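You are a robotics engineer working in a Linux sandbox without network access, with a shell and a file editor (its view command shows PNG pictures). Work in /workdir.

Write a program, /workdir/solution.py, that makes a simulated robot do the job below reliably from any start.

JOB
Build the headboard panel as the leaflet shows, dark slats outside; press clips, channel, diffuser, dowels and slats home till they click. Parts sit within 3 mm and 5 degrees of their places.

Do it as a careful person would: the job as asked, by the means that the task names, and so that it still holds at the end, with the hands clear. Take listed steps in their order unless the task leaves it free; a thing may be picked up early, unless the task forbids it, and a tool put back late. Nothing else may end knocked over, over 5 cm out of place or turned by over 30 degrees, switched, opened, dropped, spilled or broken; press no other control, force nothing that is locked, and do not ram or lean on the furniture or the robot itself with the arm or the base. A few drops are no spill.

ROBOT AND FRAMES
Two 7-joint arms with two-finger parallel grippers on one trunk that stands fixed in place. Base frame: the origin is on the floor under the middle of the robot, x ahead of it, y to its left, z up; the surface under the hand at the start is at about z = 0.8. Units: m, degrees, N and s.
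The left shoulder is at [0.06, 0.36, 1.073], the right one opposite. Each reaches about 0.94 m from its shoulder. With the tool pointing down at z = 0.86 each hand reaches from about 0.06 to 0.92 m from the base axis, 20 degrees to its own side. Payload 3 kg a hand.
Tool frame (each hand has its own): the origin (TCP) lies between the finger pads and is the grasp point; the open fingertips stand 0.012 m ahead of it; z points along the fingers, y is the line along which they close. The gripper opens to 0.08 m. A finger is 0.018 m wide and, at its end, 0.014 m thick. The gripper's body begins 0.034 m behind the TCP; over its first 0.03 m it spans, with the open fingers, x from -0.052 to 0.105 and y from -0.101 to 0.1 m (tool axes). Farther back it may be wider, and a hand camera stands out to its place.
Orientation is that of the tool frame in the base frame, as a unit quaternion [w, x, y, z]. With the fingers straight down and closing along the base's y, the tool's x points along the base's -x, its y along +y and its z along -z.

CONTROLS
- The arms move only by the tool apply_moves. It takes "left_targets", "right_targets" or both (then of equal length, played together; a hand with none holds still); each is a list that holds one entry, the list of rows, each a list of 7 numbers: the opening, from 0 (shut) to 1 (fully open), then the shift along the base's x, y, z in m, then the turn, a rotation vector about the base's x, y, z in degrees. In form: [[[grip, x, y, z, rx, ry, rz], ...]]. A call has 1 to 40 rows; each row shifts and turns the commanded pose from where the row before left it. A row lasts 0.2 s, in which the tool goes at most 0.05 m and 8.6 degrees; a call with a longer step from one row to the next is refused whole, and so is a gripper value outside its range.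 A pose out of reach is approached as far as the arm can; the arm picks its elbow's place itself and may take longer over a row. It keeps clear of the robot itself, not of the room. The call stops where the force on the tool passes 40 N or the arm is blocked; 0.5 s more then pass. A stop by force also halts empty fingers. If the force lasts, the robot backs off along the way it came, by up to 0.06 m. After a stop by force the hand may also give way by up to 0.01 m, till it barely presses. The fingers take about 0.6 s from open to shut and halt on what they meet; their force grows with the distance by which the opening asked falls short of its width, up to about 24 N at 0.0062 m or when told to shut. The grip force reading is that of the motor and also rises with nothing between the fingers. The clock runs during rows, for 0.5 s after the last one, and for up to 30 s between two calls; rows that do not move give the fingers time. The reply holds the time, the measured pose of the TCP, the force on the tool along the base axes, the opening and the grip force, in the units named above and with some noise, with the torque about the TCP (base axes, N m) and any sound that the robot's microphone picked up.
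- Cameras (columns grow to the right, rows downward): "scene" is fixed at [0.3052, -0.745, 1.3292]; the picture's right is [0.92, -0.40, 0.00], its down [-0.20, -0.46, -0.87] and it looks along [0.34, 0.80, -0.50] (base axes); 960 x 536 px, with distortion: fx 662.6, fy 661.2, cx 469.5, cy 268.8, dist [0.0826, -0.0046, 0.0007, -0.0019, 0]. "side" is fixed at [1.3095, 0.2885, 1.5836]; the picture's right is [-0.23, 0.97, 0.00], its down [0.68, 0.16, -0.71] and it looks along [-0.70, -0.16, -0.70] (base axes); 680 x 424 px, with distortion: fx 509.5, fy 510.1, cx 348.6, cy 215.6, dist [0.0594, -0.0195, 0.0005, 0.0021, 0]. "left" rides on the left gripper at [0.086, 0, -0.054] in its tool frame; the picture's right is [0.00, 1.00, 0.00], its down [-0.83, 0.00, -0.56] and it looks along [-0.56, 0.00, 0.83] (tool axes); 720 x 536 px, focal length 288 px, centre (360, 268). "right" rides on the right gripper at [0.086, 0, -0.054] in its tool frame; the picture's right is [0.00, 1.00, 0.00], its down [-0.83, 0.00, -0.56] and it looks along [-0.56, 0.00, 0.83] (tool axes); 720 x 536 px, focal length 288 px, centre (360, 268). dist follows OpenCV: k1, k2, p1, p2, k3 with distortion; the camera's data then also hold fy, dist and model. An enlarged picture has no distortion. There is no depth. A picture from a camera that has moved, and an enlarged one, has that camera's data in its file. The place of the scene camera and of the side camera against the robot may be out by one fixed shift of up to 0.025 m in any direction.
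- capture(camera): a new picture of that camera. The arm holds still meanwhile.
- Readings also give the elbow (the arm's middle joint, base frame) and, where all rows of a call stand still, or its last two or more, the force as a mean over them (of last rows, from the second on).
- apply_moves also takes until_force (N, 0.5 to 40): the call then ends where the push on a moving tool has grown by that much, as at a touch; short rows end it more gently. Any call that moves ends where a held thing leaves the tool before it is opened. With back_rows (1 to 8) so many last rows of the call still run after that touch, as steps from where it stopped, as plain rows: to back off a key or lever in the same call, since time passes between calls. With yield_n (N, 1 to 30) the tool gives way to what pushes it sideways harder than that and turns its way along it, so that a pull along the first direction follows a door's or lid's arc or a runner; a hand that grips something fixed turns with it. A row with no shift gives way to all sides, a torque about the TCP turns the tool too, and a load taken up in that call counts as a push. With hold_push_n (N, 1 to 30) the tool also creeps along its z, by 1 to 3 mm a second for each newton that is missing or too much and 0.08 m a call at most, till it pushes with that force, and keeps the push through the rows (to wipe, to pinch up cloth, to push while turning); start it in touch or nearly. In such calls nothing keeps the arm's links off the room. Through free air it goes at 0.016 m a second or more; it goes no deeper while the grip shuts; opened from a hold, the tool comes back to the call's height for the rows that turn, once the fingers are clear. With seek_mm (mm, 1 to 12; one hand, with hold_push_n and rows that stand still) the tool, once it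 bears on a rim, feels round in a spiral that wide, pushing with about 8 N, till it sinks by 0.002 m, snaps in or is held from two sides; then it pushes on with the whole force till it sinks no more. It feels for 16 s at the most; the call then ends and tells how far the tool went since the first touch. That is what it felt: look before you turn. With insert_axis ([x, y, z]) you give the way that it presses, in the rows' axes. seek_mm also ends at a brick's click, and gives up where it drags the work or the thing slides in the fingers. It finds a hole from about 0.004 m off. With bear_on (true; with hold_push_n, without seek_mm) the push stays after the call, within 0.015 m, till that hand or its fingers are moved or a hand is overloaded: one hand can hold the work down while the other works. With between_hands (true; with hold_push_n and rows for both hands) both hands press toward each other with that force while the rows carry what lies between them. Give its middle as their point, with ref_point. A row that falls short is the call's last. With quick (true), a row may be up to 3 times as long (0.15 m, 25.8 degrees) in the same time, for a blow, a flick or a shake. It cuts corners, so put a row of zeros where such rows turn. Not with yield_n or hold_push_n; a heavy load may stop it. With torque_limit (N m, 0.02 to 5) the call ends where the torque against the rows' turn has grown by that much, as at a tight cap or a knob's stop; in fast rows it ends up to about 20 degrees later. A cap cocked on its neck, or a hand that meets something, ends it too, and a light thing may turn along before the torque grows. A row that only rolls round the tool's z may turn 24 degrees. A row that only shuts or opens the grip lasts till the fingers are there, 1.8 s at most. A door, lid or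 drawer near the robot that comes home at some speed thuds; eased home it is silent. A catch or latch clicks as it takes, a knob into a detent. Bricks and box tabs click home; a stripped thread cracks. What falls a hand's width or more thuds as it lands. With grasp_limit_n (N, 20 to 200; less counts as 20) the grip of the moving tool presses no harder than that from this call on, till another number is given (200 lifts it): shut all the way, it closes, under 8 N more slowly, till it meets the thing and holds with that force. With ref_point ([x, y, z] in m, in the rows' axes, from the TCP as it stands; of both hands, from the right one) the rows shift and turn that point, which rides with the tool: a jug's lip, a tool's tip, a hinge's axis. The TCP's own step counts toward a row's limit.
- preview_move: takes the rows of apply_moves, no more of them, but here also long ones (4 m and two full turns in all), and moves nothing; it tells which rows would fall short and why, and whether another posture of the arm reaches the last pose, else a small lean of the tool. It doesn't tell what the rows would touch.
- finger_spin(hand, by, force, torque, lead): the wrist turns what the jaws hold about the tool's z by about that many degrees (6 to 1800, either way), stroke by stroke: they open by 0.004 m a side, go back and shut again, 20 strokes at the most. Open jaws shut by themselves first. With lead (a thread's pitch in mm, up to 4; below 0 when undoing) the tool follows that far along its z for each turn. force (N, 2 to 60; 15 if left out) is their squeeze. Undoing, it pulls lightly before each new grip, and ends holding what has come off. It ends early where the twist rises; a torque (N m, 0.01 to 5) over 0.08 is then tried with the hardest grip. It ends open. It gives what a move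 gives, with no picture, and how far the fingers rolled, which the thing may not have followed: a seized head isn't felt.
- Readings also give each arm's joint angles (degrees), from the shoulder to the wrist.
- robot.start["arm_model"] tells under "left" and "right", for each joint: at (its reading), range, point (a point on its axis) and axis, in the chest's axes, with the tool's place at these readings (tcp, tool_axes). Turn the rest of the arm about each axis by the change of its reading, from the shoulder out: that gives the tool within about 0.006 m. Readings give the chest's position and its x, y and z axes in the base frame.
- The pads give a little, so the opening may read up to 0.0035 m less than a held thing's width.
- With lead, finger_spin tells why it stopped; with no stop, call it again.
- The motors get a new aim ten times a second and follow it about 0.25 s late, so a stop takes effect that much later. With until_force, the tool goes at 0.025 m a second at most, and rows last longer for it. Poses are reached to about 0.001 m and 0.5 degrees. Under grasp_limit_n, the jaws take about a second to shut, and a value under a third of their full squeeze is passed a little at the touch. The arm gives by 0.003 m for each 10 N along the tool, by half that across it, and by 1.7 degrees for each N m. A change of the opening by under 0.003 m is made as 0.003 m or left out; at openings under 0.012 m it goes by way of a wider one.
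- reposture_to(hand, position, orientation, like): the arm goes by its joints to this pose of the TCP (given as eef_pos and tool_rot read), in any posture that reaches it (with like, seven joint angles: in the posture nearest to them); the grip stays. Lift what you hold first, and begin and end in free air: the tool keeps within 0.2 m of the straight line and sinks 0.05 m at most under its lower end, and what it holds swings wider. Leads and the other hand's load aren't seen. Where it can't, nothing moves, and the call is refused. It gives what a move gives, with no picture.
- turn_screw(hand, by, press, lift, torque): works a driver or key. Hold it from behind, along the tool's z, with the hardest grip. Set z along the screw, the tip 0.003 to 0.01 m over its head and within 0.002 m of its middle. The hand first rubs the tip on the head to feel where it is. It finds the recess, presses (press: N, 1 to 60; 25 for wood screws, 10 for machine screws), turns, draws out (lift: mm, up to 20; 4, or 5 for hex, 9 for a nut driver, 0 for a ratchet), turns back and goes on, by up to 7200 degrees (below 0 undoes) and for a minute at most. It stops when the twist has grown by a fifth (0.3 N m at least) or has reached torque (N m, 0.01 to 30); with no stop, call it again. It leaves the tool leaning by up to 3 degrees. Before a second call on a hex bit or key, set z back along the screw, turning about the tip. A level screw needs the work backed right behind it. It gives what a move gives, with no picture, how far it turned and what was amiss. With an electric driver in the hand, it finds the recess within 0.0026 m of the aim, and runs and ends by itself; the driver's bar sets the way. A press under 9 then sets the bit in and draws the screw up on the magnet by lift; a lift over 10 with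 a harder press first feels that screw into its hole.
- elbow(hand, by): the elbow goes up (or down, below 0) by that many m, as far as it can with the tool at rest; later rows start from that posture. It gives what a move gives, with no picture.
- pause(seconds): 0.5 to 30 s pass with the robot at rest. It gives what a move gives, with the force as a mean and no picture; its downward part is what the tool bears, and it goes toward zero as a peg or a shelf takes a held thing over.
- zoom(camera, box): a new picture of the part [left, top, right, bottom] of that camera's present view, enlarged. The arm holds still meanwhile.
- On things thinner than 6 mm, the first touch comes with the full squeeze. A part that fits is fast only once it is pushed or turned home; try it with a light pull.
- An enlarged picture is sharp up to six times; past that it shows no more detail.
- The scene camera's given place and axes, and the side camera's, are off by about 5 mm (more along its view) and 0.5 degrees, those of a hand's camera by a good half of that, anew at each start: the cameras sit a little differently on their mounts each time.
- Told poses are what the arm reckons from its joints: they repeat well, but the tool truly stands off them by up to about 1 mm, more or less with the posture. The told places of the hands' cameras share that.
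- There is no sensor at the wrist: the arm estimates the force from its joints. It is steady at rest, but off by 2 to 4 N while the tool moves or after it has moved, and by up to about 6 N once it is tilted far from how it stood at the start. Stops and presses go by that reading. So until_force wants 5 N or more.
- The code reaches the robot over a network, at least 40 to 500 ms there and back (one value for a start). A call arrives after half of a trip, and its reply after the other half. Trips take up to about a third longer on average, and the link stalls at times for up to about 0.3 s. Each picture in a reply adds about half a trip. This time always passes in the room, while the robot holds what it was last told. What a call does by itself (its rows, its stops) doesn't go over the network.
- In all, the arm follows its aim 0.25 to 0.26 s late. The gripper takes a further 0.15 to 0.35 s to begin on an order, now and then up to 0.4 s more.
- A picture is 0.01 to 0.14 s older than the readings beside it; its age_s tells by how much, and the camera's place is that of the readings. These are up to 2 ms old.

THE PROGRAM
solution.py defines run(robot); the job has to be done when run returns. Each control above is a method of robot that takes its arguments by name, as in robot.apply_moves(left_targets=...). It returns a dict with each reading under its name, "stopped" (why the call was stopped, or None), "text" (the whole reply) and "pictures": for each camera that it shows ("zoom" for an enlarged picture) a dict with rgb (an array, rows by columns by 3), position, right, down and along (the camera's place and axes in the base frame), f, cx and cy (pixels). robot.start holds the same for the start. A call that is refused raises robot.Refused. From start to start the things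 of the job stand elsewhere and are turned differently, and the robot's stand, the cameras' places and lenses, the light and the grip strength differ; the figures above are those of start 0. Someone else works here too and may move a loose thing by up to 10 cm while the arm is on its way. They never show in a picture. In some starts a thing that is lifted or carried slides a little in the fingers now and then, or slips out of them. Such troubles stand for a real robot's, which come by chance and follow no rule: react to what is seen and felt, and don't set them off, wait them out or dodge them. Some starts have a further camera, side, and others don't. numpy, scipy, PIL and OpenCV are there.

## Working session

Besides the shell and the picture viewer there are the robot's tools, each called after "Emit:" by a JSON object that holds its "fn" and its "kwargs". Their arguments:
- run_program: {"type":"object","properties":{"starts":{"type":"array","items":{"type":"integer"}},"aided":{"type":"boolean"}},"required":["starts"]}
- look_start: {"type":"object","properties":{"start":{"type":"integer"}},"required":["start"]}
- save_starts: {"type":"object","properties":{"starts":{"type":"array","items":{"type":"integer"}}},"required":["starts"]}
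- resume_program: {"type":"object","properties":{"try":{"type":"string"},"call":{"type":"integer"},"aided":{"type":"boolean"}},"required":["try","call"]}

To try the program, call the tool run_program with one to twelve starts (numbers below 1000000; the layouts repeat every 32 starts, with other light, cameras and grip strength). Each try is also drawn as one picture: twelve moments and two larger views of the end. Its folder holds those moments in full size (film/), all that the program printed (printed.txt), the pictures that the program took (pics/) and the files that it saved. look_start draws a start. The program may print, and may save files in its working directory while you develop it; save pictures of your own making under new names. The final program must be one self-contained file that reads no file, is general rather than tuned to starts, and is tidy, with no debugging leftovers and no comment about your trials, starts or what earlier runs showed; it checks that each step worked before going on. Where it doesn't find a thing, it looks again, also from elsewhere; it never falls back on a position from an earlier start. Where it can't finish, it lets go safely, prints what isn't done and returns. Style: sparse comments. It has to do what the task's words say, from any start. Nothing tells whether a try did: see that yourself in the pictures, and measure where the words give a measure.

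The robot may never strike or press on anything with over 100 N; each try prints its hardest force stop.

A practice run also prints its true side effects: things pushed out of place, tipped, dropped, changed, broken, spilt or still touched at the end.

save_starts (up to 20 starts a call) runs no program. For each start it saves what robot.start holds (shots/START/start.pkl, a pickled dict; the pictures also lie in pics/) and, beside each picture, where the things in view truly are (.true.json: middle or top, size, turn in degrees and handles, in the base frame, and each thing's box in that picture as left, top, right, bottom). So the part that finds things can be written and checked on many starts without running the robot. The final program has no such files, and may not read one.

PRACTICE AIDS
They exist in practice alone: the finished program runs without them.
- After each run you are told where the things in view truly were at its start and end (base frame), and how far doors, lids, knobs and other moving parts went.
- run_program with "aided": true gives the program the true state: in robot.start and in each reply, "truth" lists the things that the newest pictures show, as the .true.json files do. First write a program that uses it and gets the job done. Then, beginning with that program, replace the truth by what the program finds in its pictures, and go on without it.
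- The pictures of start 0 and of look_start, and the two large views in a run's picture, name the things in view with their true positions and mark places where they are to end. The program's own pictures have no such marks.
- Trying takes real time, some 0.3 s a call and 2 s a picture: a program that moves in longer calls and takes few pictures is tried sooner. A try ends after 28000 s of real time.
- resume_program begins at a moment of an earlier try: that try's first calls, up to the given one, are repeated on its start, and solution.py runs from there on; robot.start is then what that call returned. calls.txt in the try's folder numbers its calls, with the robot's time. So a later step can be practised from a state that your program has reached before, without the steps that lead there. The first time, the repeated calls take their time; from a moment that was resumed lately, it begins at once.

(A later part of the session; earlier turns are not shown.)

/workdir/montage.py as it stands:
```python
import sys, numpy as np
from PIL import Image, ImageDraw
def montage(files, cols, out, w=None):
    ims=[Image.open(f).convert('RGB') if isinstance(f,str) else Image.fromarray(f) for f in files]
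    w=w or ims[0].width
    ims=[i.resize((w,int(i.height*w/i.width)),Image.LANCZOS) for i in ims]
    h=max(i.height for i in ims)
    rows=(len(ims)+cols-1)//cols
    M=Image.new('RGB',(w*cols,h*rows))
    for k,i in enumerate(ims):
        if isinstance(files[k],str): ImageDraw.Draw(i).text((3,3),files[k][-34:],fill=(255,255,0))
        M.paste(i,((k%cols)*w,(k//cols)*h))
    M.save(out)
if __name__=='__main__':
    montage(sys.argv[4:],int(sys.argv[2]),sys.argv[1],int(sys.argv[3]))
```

```bash
cd /workdir && cat src/c_hand.py src/d_board.py src/f_job.py
```

```text
class Hand:
    """One arm; keeps track of its commanded pose and of its camera's mount."""

    def __init__(self, robot, name):
        self.robot, self.name = robot, name
        self.side = 1 if name == "left" else -1
        self.shoulder = vec(*robot.start["chest position"]) + robot.start["arm_model"][name]["point"][0]
        self.mount = Pose(LENS, LENS_AXES)
        self.grip, self.snaps = 1.0, 0
        self.read(robot.start)
        self.aim = self.pose

    def read(self, reply):
        w, x, y, z = reply[self.name + "_tool_rot"]
        self.pose = Pose(reply[self.name + "_eef_pos"], Rotation.from_quat([x, y, z, w]).as_matrix())
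        self.width = reply[self.name + "_gripper_width"]
        self.force = vec(*reply[self.name + "_wrist_force"])
        self.joints = reply[self.name + "_joint angles"]
        self.stopped, self.text = reply["stopped"], reply["text"]
        self.snaps += "snap" in self.text or "click" in self.text

    def azimuth(self, p):
        return heading(p - self.shoulder)

    def roll_for(self, p, yaw):
        """Angle of the last joint with the fingers down at this place."""
        return self.side * (yaw - self.azimuth(p))

    @property
    def yaw(self):
        rough = self.azimuth(self.pose.p) + self.side * self.joints[6]
        return rough + wrap(heading(self.pose.R[:, 1]) - 90 - rough)

    def yaw_for(self, pose):
        """The pose's yaw, unwrapped into the last joint's range, or None."""
        for extra in (0, -360, 360):
            yaw = wrap(heading(pose.R[:, 1]) - 90) + extra
            if -198 < self.roll_for(pose.p, yaw) < 108:
                return yaw
        return None

    def stretch(self, pose):
        """Distance from the shoulder to the wrist; the arm is straight at 0.719 m."""
        flange = pose.p - 0.207 * pose.R[:, 2] - self.shoulder
        along = flange @ pose.R[:, 2]
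        return np.hypot(np.linalg.norm(flange - along * pose.R[:, 2]) - 0.088, along)

    def reaches(self, pose, limit=0.700):
        return self.stretch(pose) < limit and self.yaw_for(pose) is not None

    def rows_to(self, start, goal, step, yaw_change=0.0):
        swing = rotvec(goal.R @ (rz(yaw_change) @ start.R).T)
        count = int(max(1, np.ceil(np.linalg.norm(goal.p - start.p) / step),
                        np.ceil((abs(yaw_change) + np.linalg.norm(swing)) / 8)))
        rows, last = [], start.R
        for k in range(1, count + 1):
            R = rz(yaw_change * k / count) @ turn(rz(-yaw_change) @ swing * k / count) @ start.R
            rows.append([self.grip, *((goal.p - start.p) / count), *rotvec(R @ last.T)])
            last = R
        return rows

    def play(self, rows, **options):
        for first in range(0, len(rows), 40):
            part = [[float(v) for v in row] for row in rows[first:first + 40]]
            self.read(self.robot.apply_moves(**{self.name + "_targets": [part]}, **options))
            if self.stopped:
                self.aim = self.pose
                return False
            for row in part:
                self.aim = Pose(self.aim.p + row[1:4], turn(row[4:]) @ self.aim.R)
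        return True

    def go(self, *goals, step=0.045, **options):
        """Moves along straight lines; tells whether the last goal was reached."""
        rows, start, yaw = [], self.aim, self.yaw
        for goal in goals:
            new_yaw = self.yaw_for(goal)
            change = 0.0 if new_yaw is None or abs(new_yaw - yaw) < 30 else new_yaw - yaw
            rows += self.rows_to(start, goal, step, change)
            start, yaw = goal, yaw if new_yaw is None else new_yaw
        if not self.play(rows, **options):
            return False
        if self.gap(goals[-1]) > 2.5 * MM:
            self.aim = self.pose
            self.play(self.rows_to(self.aim, goals[-1], 4 * MM), until_force=8)
        return self.gap(goals[-1]) < 4 * MM

    def gap(self, goal):
        return np.linalg.norm(self.pose.p - goal.p)

    def feel(self, goal, step=3 * MM, force=7):
        """Moves slowly and stops at a touch; tells whether the way was free."""
        return self.play(self.rows_to(self.aim, goal, step), until_force=force)

    def settle(self, goal, tolerance=0.25 * MM):
        """Nudges the arm till its reading is at the goal."""
        for _ in range(6):
            gap, twist = goal.p - self.pose.p, rotvec(goal.R @ self.pose.R.T)
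            if np.linalg.norm(gap * [1, 1, 0.5]) < tolerance and np.linalg.norm(twist) < tolerance / MM * 1.2:
                break
            if self.gap(goal) > 4 * MM or np.linalg.norm(self.aim.p - self.pose.p) > 4 * MM:
                break
            if not self.play([[self.grip, *gap * 0.7, *twist * 0.6]], until_force=9):
                break

    def push(self, force, rows=8, **options):
        """Presses along the fingers; tells whether something snapped in."""
        before = self.snaps
        self.play([[self.grip] + [0] * 6] * rows, hold_push_n=force, **options)
        self.aim = self.pose
        return self.snaps > before

    def repose(self, goal, leaning=False):
        """Goes to the pose by the joints, with the elbow up."""
        azimuth = -self.side * self.azimuth(goal.p)
        wrist = [65, 48, azimuth - 140] if leaning else [0, 50, self.roll_for(goal.p, self.yaw_for(goal))]
        x, y, z, w = Rotation.from_matrix(goal.R).as_quat()
        self.read(self.robot.reposture_to(hand=self.name, position=goal.p.tolist(), orientation=[w, x, y, z],
                                          like=[float(v) for v in (azimuth, 15, 0, 120, *wrist)]))
        self.aim = goal if self.gap(goal) < 2 * MM else self.pose

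    def wait(self, seconds=0.5):
        self.read(self.robot.pause(seconds=seconds))

    def set_opening(self, width, **options):
        self.grip = float(np.clip(width / 0.08, 0, 1))
        self.play([[self.grip] + [0] * 6] * 3, **options)

    def look(self, points=None, margin=0.0):
        """A picture, enlarged round the given points."""
        box = None
        if points is not None:
            camera = self.pose @ self.mount
            q = (np.reshape(points, (-1, 3)) - camera.p) @ camera.R
            depth = np.maximum(q[:, 2:], 0.02)
            uv, pad = vec(WIDTH, HEIGHT) / 2 + 288.1 * q[:, :2] / depth, 288.1 * margin / depth
            low = np.clip((uv - pad).min(0), 0, [WIDTH, HEIGHT])
            high = np.clip((uv + pad).max(0), 0, [WIDTH, HEIGHT])
            share = max(((high - low) / [WIDTH, HEIGHT]).max(), 1 / 6)
            if share < 0.9:
                size = share * vec(WIDTH, HEIGHT)
                corner = np.clip((low + high - size) / 2, 0, vec(WIDTH, HEIGHT) - size)
                box = [float(v) for v in (*corner, *(corner + size))]
        if box is None:
            picture = self.robot.capture(camera=self.name)["pictures"][self.name]
        else:
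            picture = self.robot.zoom(camera=self.name, box=box)["pictures"]["zoom"]
        axes = np.array([picture["right"], picture["down"], picture["along"]]).T
        view = View(picture, Pose(self.pose.p, Rotation.from_matrix(axes @ LENS_AXES.T).as_matrix()), self)
        view.told = Pose(picture["position"], axes); view.read = self.pose; view.joints = self.joints  # DEV
        return view


RINGS = MM * np.array([[x, y, 0] for x in (-60, 60) for y in (-104, -52, 52, 104)], float)


def ring_map(view, grid, step):
    radius = np.hypot(*np.mgrid[-12:13, -12:13]) * step
    size = int(10.5 * MM / step)
    template = (abs(radius - 6.7 * MM) < 1.2 * MM).astype(np.float32)[12 - size:13 + size, 12 - size:13 + size]
    uv = view.project(grid)[0]
    rgb = sample(view.smooth(0.7), uv) * view.inside(uv)[..., None]
    warm = np.pad(rgb[..., 0] - 0.6 * rgb[..., 2], size, mode="edge").astype(np.float32)
    return cv2.matchTemplate(warm, template, cv2.TM_CCOEFF_NORMED)


def find_board(view):
    """Rough pose of the board from the pattern of its eight ringed holes."""
    z, step = 0.827, 1.0 * MM
    grid = level_grid((0.25, -0.45), (0.95, 0.45), step, z)
    score = ring_map(view, grid, step)
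    peaks = (score == ndi.maximum_filter(score, 15)) & (score > 0.45)
    spots = (grid[peaks] @ [1, 1j, 0])[np.argsort(-score[peaks])[:40]]
    pattern, best = RINGS @ [1, 1j, 0], (5, None, None)
    for a in spots:
        for b in spots:
            for i, j in ((0, 2), (1, 3), (4, 6), (5, 7)):
                scale = (b - a) / (pattern[j] - pattern[i])
                if 0.85 < abs(scale) < 1.15 and scale.real > 0:
                    gaps = abs(a + (pattern - pattern[i])[:, None] * scale - spots).min(1)
                    votes = np.clip(1 - (gaps / (6 * MM)) ** 2, 0, 1).sum()
                    if votes > best[0]:
                        best = (votes, a - pattern[i] * scale, scale)
    if best[1] is None:
        return None
    _, middle, scale = best
    eye = view.camera.p
    return Pose(eye + (vec(middle.real, middle.imag, z) - eye) / abs(scale), rz(np.angle(scale, deg=True)))


def find_ring(view, guess, search=8 * MM):
    """Pixel of a ring's centre, from its outer edge, or None."""
    step, half = 0.9 * MM, search + 10 * MM
    if not view.inside(view.project(guess)[0]):
        return None
    grid = level_grid(guess - half, guess + half, step, guess[2])
    score = ring_map(view, grid, step) * (np.linalg.norm(grid - guess, axis=-1) < search)
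    if score.max() < 0.5:
        return None
    centre = grid.reshape(-1, 3)[score.argmax()]
    angles = np.linspace(0, 2 * np.pi, 48, endpoint=False)
    out = np.stack([np.cos(angles), np.sin(angles), 0 * angles], -1)
    radii = np.arange(6.3, 10.0, 0.05) * MM
    terms = np.c_[out[:, :2], np.ones(48)]
    for _ in range(3):
        uv = view.project(centre + out[:, None] * radii[:, None])[0]
        if not view.inside(uv).all():
            return None
        fall = -np.diff(ndi.gaussian_filter1d(sample(view.smooth(0.7), uv)[..., 0], 4, axis=1), axis=1)
        fall = np.maximum(fall - 0.5 * fall.max(1, keepdims=True), 0) + 1e-9
        edge = fall @ (radii[1:] + radii[:-1]) / 2 / fall.sum(1)
        fit = np.linalg.lstsq(terms, edge, rcond=None)[0]
        centre = centre + [fit[0], fit[1], 0]
    return view.project(centre)[0] if np.std(edge - terms @ fit) < 0.25 * MM else None


def finger_edges(opening):
    """Edges of the fingertips on their faces toward the camera, in the tool frame."""
    points, along = [], []
    for s in (-1, 1):
        for y in (9.25, 14.2):
            points += [(9, s * (opening / 2 / MM + y), z) for z in np.linspace(-4, 7, 8)]
            along += [(0, 0, 1)] * 8
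        points += [(9, s * (opening / 2 / MM + y), 9.57) for y in np.linspace(10.2, 13, 8)]
        along += [(0, 1, 0)] * 8
    return MM * np.array(points), np.array(along, float)


def solve_mount(board, board_views, finger_views):
    """Camera mount and board pose that explain the rings and the fingertips in the pictures."""
    rings = []
    for view in board_views:
        found = [(ring, find_ring(view, board @ ring, 14 * MM)) for ring in RINGS]
        found = [pair for pair in found if pair[1] is not None]
        if len(found) >= 4:
            rings.append((view, *map(np.array, zip(*found))))
    if len(rings) < 4:
        raise Trouble("the board's holes are not seen well enough")
    tips = []

    def errors(x):
        mount = Pose(LENS + x[:3] * MM, turn(x[3:6]) @ LENS_AXES)
        pose = Pose(board.p + x[6:9] * MM, turn(x[9:]) @ board.R)
        for view in board_views + finger_views:
            view.camera = view.tool @ mount
        out = []
        for view, points, pixels in rings:
            uv, depth = view.project(pose @ points)
            out.append(((uv - pixels) * depth[:, None] / view.f / MM).ravel())
        for view, points, pixels, normal, weight in tips:
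            uv, depth = view.project(points)
            out.append(((uv - pixels) * normal).sum(1) * weight * depth / view.f / MM)
        return np.concatenate(out)

    x = least_squares(errors, np.zeros(12)).x
    for reach in (2.0, 1.0, 0.5):
        errors(x)
        tips = []
        for view in finger_views:
            points, along = finger_edges(view.opening)
            points = view.tool @ points
            tips.append((view, points, *seek_edges(view, points, along @ view.tool.R.T, reach * MM)))
        x = least_squares(errors, x, loss="soft_l1", f_scale=0.2).x
    spread = np.median(abs(errors(x)))
    return (Pose(LENS + x[:3] * MM, turn(x[3:6]) @ LENS_AXES),
            Pose(board.p + x[6:9] * MM, rz(x[11]) @ board.R), spread)


def calibrate(hand):
    """Finds the board with this hand and measures how its camera truly sits."""
    s, board = hand.side, None
    for x, y in ((0.48, 0.06), (0.56, 0.12), (0.42, 0.0), (0.58, 0.0)):
        hand.go(downward((x, s * y, 1.10)))
        board = find_board(hand.look())
        if board is not None:
            break
    else:
        raise Trouble("the board is not found")
    views, tips = [], []
    for shift, yaw, tilt in (((-.03, 0, .17), 0, 0), ((0, s * .03, .15), -s * 70, 0), ((-.03, s * .03, .15), s * 50, 0),
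                             ((-.05, s * .04, .13), 0, -22), ((-.06, s * .05, .14), 0, 15), ((-.05, s * .04, .10), 0, 0)):
        hand.go(downward(board.p + shift, yaw, tilt))
        hand.wait()
        views.append(hand.look(board @ RINGS, 0.025))
    for opening in (0.03, 0.07):
        hand.set_opening(opening)
        hand.wait()
        tips.append(hand.look(hand.pose @ finger_edges(opening)[0], 0.012))
    hand.set_opening(0.08)
    hand.mount, hand.board, spread = solve_mount(board, views, tips)
    if spread > 0.3:
        raise Trouble("the %s camera cannot be calibrated" % hand.name)
```

```bash
cd /workdir && cat ex_util.py ex6.py dev.py lg.sh
```

```text
import pickle,os,sys
def dump(o,n): pickle.dump(o,open(n,'wb'))
def pack(v,tag,h):
    return dict(tag=tag,hand=h.name,rgb=v.rgb,f=v.f,cx=v.centre[0]+.5,cy=v.centre[1]+.5,tp=v.tool.p,tR=v.tool.R,op=v.opening,mp=h.mount.p,mR=h.mount.R)
def show(p): return '%s yaw %.1f rv %s'%(np.round(p.p*1e3,1),p.yaw,np.round(rotvec(rz(-p.yaw)@p.R)[:2],1))
LOG=open('log.txt','w',buffering=1)
def log(*a): print(*a,file=LOG)
def setup(robot,key):
    if 'arm_model' not in robot.start: robot.start['arm_model']=pickle.load(open('/workdir/shots/2/start.pkl','rb'))['arm_model']
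    L,R=Hand(robot,'left'),Hand(robot,'right'); f='/workdir/calib_%s.pkl'%key
    if os.path.exists(f):
        for h,c in zip((L,R),pickle.load(open(f,'rb'))): h.mount=Pose(*c[:2]); h.board=Pose(*c[2:])
    else:
        for h in (L,R): h.go(downward([.42,h.side*.42,1.10]))
        for h in (R,L):
            calibrate(h); h.go(downward([.42,h.side*.42,1.10]))
        dump([(h.mount.p,h.mount.R,h.board.p,h.board.R) for h in (L,R)],'calib.pkl')
    return L,R
D=[]
def snap(h,tag,pts=None,m=0.02):
    v=h.look(pts,m); D.append(pack(v,tag,h)); return v
def tell(h,tag,full=False):
    log(tag,np.round(h.pose.p*1e3,1),'aimz %.1f'%(h.aim.p[2]*1e3),'F',np.round(h.force,1),'w %.1f'%(h.width*1e3),(h.stopped or '')[:90], [l for l in h.text.split('\n') if not l.startswith(('left','right','chest','clock','stopped','stops so'))])
def locate(h,sh,guess,yaw):
    V=[]
    offs=((.02,0,.15),(-.02,.05,.12)) if sh.size[0]>.1 else ((.03,0,.09),(0,.04,.07))
    for o in offs:
        h.go(downward(guess.p+rz(yaw)@o,yaw)); h.wait(); V.append(snap(h,sh.name,guess@sh.corners,.012))
    p,q=fit_pose(sh,guess,V,reaches=(4,2,1,.5)); log('found',sh.name,show(p),'q %.2f'%q,'guess',show(guess)); return p
def pick(h,sh,pose,bite,gap=.010):
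    g=Pose(pose@vec(-.015 if sh in (CHANNEL,BAR,DIFFUSER) else 0,0,sh.size[2]/2+TIP-bite),pose.R@DOWN)
    h.set_opening(sh.size[1]+gap); h.go(g.moved(UP*.025))
    if not h.feel(g): raise Trouble('blocked')
    h.settle(g,.4*MM); tell(h,'at')
    h.set_opening(0); h.wait(); tell(h,'shut'); held=h.pose.inv()@pose
    h.go(h.aim.moved(UP*.06),step=.02); tell(h,'up'); return held
def inhand(h,sh,held):
    h.wait(); v=snap(h,'held '+sh.name,h.pose@held@sh.corners,.006)
    p,q=max((fit_pose(sh,v.tool@held@Pose([x*MM,0,0]),[v],reaches=(3,1.5,.5),slack=(5,2,2,1,3,1)) for x in [0]),key=lambda r:r[1]); n=v.tool.inv()@p
    log('held',show(Pose(DOWN@held.p,DOWN@held.R)),'->',show(Pose(DOWN@n.p,DOWN@n.R)),'q %.2f'%q); return n

def truths(s):
    import json,glob
    T={}
    for f in glob.glob('/workdir/shots/%d/pics/*.true.json'%s):
        for t in json.load(open(f))['things']: T[(t['name'],tuple(t['centre']))]=t
    return list(T.values())
np.set_printoptions(suppress=True,precision=2)
def place(h,sh,held,target,lead,force,**kw):
    B=h.board
    g=target@held.inv(); h.go(g.moved(UP*.04)); h.go(g.moved(UP*(lead+.004)),step=.015); tell(h,'carried')
    if h.width<.003: return False
    held=inhand(h,sh,held); g=target@held.inv(); h.settle(g.moved(UP*(lead+.003))); log('goal',np.round(g.p*1e3,1)); tell(h,'over')
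    h.feel(h.aim.moved(-UP*(lead+.006)),.002,6); tell(h,'touch'); h.wait(); tell(h,'rest')
    for f in force:
        h.push(f,**kw); tell(h,'push %d'%f)
        if 'snap' in h.text: break
    snap(h,'placed',target@sh.corners)
    h.set_opening(h.width+.008); tell(h,'open'); h.go(h.pose.moved(UP*.06),step=.02); h.wait(); v=snap(h,'after',target@sh.corners)
    p,q=fit_pose(sh,target,[v],reaches=(2,1,.5)); log('after',show(B.inv()@p),'q %.2f'%q); return True
def bring(h,sh,guess,bite,target,lead,force,**kw):
    for _ in range(3):
        p=locate(h,sh,guess,guess.yaw); held=pick(h,sh,p,bite)
        if h.width>.003 and place(h,sh,held,target,lead,force,**kw): return
        log('LOST'); h.set_opening(.08); guess=p

AX=np.array([[0,0,1],[0,1,0],[-1,0,0]]).T
def dshow(p): return '%s axis %s'%(np.round(p.p*1e3,1),np.round(p.R[:,0],3))
def run(robot):
    L,R=setup(robot,'none')
    for h in (R,L):
        s=h.side
        for x,y in ((-.03,0),(-.085,.22),(.06,.22),(.06,.42),(-.085,.42)):
            h.go(downward(h.board@vec(x,s*y,.2))); h.wait(); snap(h,'survey')
        h.go(downward([.45,h.board.p[1]+s*.42,1.05]))
    dump(D,'D.pkl'); print('f',robot.start['pictures']['left']['f'],robot.start['pictures']['right']['f'],show(L.board),show(R.board))
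import pickle,glob,json,sys
import numpy as np
src=''.join(open(f).read() for f in sorted(glob.glob('/workdir/src/[a-y]_*.py')))
exec(compile(src,'/workdir/solution.py','exec'),globals())
from montage import montage
np.set_printoptions(precision=2,suppress=True,linewidth=170)
class H0:
    def __init__(s,w,m): s.width=w; s.mount=m
def unpack(d,mount=None):
    v=View(d,Pose(d['tp'],d['tR']),H0(d['op'],mount or (Pose(d['mp'],d['mR']) if 'mp' in d else Pose(LENS,LENS_AXES)))); v.d=d; return v
def truth(s):
    T={}
    for f in glob.glob(f'/workdir/shots/{s}/pics/*.true.json'):
        for t in json.load(open(f))['things']: T[(t['name'],tuple(t['centre']))]=t
    return list(T.values())
def overlay(v,items,r=1):
    im=v.rgb.copy()
    for sh,p in items:
        P,T=visible_edges(sh,p,v)
        for u in v.project(P)[0]: cv2.circle(im,(int(round(u[0]*4)),int(round(u[1]*4))),r*4+2,(255,0,255),-1,cv2.LINE_AA,2)
    return im
def told_view(png,mount,w=.08):
    from PIL import Image
    j=json.load(open(png[:-3]+'json')); j['rgb']=np.array(Image.open(png).convert('RGB'))
    R=Rotation.from_matrix(np.array([j['right'],j['down'],j['along']]).T@LENS_AXES.T).as_matrix()
    return View(j,Pose(j['position']-R@LENS,R),H0(w,mount))
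def show(p): return '%s yaw %.1f rv %s'%(np.round(p.p*1e3,1),p.yaw,np.round(rotvec(rz(-p.yaw)@p.R)[:2],1))
r=${1:-$(ls -d runs/* | tail -1)}; grep -v "^at\|^shut\|^rest\|^up.*\[\]$\|^carried.*\[\]$" $r/log.txt | sed 's/guess.*//; s/stopped in row/stop/; s/(\(right\|left\) hand): the force on the tool changed by as much as was asked; the/UF/; s/ \[\]$//' | cut -c1-200
```

```bash
cd /workdir && cat ex5.py ex4.py | head -230; ls runs; ls runs/014_start32 runs/014_start32/pics | head -60
```

```text
def run(robot):
  try:
    L,R=setup(robot,'2'); h=R; h.grip=0; B=h.board; held=Pose([0,0,.015],AX); ring=B@RINGS[3]
    def twist(f): h.play([[0,0,0,0,0,0,a] for a in (8,8,-8,-8,-8,-8,8,8,0)],hold_push_n=f); h.aim=Pose(h.pose.p,h.aim.R)
    def dither(f,r=.7e-3):
        pts=np.r_[[[0,0,0]],circle(8)[0]*r,circle(8)[0][:1]*r,[[0,0,0]]]
        h.play([[0,*d,0,0,0] for d in np.diff(pts,axis=0)],hold_push_n=f); h.aim=Pose(h.pose.p,h.aim.R)
    for mode,off in [('tw',o) for o in ((0,0),(.7,0),(-.7,0),(0,.7),(0,-.7),(1.2,0),(0,-1.2))]+[('di',o) for o in ((-.8,0),(0,.8),(.8,.8))]+[('op',o) for o in ((0,.8),(.8,0))]:
        h.wait(); v=snap(h,'held dowel',h.pose@held@DOWEL.corners,.012)
        p,q=fit_pose(DOWEL,v.tool@held,[v],reaches=(2,1,.5),slack=(3,1,3,.01,5,1)); held=v.tool.inv()@p; log('held',dshow(held),'q %.2f'%q)
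        tip=held@vec(.015,0,0); g=Pose(ring-DOWN@tip+vec(*off,0)*MM,DOWN)
        def rel(t): log('  ',t,'tip',np.round((h.pose@tip-ring)*1e3,1),'F',np.round(h.force,1),(h.stopped or '')[:30],'SNAP' if h.snaps else '')
        h.go(g.moved(UP*.002),step=.01); h.settle(g.moved(UP*.002)); rel('%s %s'%(mode,off))
        ok=h.feel(h.aim.moved(-UP*.008),.002,6); rel('touch')
        if (h.pose@tip-ring)[2]>-.005:
            if mode=='tw': twist(7)
            if mode=='di': dither(6)
            if mode=='op': h.set_opening(.0135); h.wait(); v=snap(h,'loose',h.pose@held@DOWEL.corners,.012); h.set_opening(0)
            rel('then')
        if h.snaps: break
        h.go(Pose(h.pose.p*[1,1,0]+UP*(g.p[2]+.012),DOWN),step=.005)
    h.wait(); v=snap(h,'held dowel',h.pose@held@DOWEL.corners,.012)
  finally: dump(D,'D.pkl')
def run(robot):
  try:
    L,R=setup(robot,'2'); T=truths(2)
    for h in (L,R): h.go(downward([.45,h.side*.42,1.05]))
    dow=[t for t in T if 'dowel' in t['name']]
    AX=np.array([[0,0,1],[0,1,0],[-1,0,0]]).T
    def dshow(p): return '%s axis %s'%(np.round(p.p*1e3,1),np.round(p.R[:,0],3))
    def rod_in_hand(h,held):
        h.wait(); v=snap(h,'held dowel',h.pose@held@DOWEL.corners,.008)
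        p,q=fit_pose(DOWEL,v.tool@held,[v],reaches=(2,1,.5),slack=(3,1,3,.01,5,1)); n=v.tool.inv()@p; log('held',dshow(held),'->',dshow(n),'q %.2f'%q); return n
    def insert(h,held,ring,tests,final):
        B=h.board; R0=DOWN; g=Pose(B@ring-R0@held.p,R0)
        h.go(g.moved(UP*.05),g.moved(UP*.019),step=.03); rod_in_hand(h,held); log('goal',np.round(g.p*1e3,1))
        for off,kw in tests:
            o=vec(*off,0)*MM; h.go(g.moved(o+UP*.018),step=.01); h.settle(g.moved(o+UP*.018)); h.feel(h.aim.moved(-UP*.022),.002,6); tell(h,'touch %s'%(off,))
            if kw is not None and h.pose.p[2]>g.p[2]+.003: h.push(8,**kw); tell(h,'  then %s'%kw)
            if (off,kw)!=tests[-1]: h.go(h.pose.moved(UP*(g.p[2]+.018-h.pose.p[2])),step=.01)
        ok=False
        for f in final:
            ok=h.push(f); tell(h,'push %d'%f)
            if ok: break
        h.set_opening(.02); h.go(h.pose.moved(UP*.025),step=.02); h.wait(); v=snap(h,'after',B@ring,.025)
        p,q=fit_pose(DOWEL,B@Pose(ring,ry(90)),[v],reaches=(2,1,.5),slack=(5,.3,.3,.01,2,2)); log('after',dshow(B.inv()@p),'q %.2f'%q)
        if not ok:
            h.set_opening(0); g=downward(B@ring+UP*(.015+TIP)); h.go(g.moved(UP*.006)); h.feel(g.moved(-UP*.002),.002,6); tell(h,'top')
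            for f in (8,12,16,20,25,30):
                ok=h.push(f); tell(h,'top push %d'%f)
                if ok: break
            h.go(h.pose.moved(UP*.03))
        h.go(h.pose.moved(UP*.05),downward([.45,h.side*.42,1.05]))
    for k,ring,tests,final in ((0,3,[((0,0),None),((1,0),None),((0,1.5),None),((-2,0),{}),((0,0),None)],[8,12,16,20]),
                               (1,7,[((-1.5,1.5),dict(yield_n=3)),((2.5,0),dict(seek_mm=4)),((0,0),None)],[]),(6,2,[((0,-2.5),dict(seek_mm=4))],[16])):
        t=dow[k]; h=L
        if k==6: t=dow[4]
        yaw=wrap(t['yaw']+90,180); p=locate(h,DOWEL,Pose(t['centre'],rz(yaw)),0)
        yaw=wrap(p.yaw,180); g=downward(p.p+rz(yaw)@vec(-.012,0,.0089),yaw)
        h.set_opening(.018); h.go(g.moved(UP*.025)); 
        if not h.feel(g): tell(h,'BLOCKED'); h.go(g.moved(UP*.1)); continue
        h.settle(g,.4*MM); h.set_opening(0); tell(h,'Shut')
        held=Pose((h.pose.inv()@p).p*[1,0,1]); h.go(h.aim.moved(UP*.05),step=.02)
        meet=vec(0.04,0,.085)
        G=downward([0,0,0],-90,-45); G=Pose(L.board@meet-G.R@held.p,G.R); up=G.moved(vec(0,.03,.04))
        h.go(downward(up.p,0)); h.repose(up,True); log(h.text[:14],h.joints); h.go(G); h.settle(G); tell(h,'presented'); log(h.joints); rod_in_hand(h,held)
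        rod=R.board@L.board.inv()@h.pose@held
        Q=downward([0,0,0],90,-45); Q=Pose(rod.p-Q.R[:,2]*(TIP+.003),Q.R); back=Q.moved(-Q.R[:,2]*.08)
        R.set_opening(.024); R.go(downward(back.p+[0,-.05,0])); R.repose(back,True); log(R.text[:14],R.joints); R.go(Q.moved(-Q.R[:,2]*.022),step=.02); tell(R,'near'); R.wait()
        v=snap(R,'offer',rod@DOWEL.corners,.02); p,q=fit_pose(DOWEL,rod,[v],reaches=(2,1,.5),slack=(1,1,1,.01,1,1)); log('offer',dshow(rod),dshow(p),'%.2f'%q)
        R.feel(Q); R.settle(Q); R.set_opening(0); tell(R,'Shut'); tell(L,'giver'); log(R.joints)
        held=Pose((R.pose.inv()@rod).p*[1,0,1],AX)
        L.set_opening(.022); L.go(L.aim.moved(-L.aim.R[:,2]*.06),step=.03); L.repose(downward(L.aim.p+[0,.08,.02])); L.go(downward([.45,.42,1.05])); log(L.joints)
        R.go(R.aim.moved(UP*.04)); R.repose(downward(R.aim.p)); log(R.joints); tell(R,'taken')
        if R.width>.003: insert(R,held,RINGS[ring],tests,final)
        else: R.go(downward([.45,-.42,1.05]))
    bring(L,DARK,Pose([.575,.190,.818]),.011,L.board@Pose([0,.104,.009]),.016,[8,12,16,20,25,30])
  finally: dump(D,'D.pkl')
002_start0
003_start0
004_start0
005_start0
006_start0
006_start1
006_start2
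006_start3
007_start0
008_start2
009_start2
010_start2
011_start2
012_start2
013_start2
014_start32
014_start33
014_start34
014_start35
014_start36
014_start37
014_start38
014_start39
runs/014_start32:
D.pkl
calib.pkl
calls.txt
film
film.png
log.txt
pics
printed.txt
solution.py

runs/014_start32/pics:
000_left.json
000_left.png
000_right.json
000_right.png
000_scene.json
000_scene.png
000_side.json
000_side.png
005_right.json
005_right.png
008_zoom.json
008_zoom.png
012_zoom.json
012_zoom.png
016_zoom.json
016_zoom.png
019_zoom.json
019_zoom.png
023_zoom.json
023_zoom.png
026_zoom.json
026_zoom.png
030_zoom.json
030_zoom.png
033_zoom.json
033_zoom.png
039_left.json
039_left.png
042_zoom.json
042_zoom.png
046_zoom.json
046_zoom.png
050_zoom.json
050_zoom.png
053_zoom.json
053_zoom.png
057_zoom.json
057_zoom.png
060_zoom.json
060_zoom.png
064_zoom.json
064_zoom.png
067_zoom.json
067_zoom.png
073_right.json
073_right.png
077_right.json
077_right.png
```

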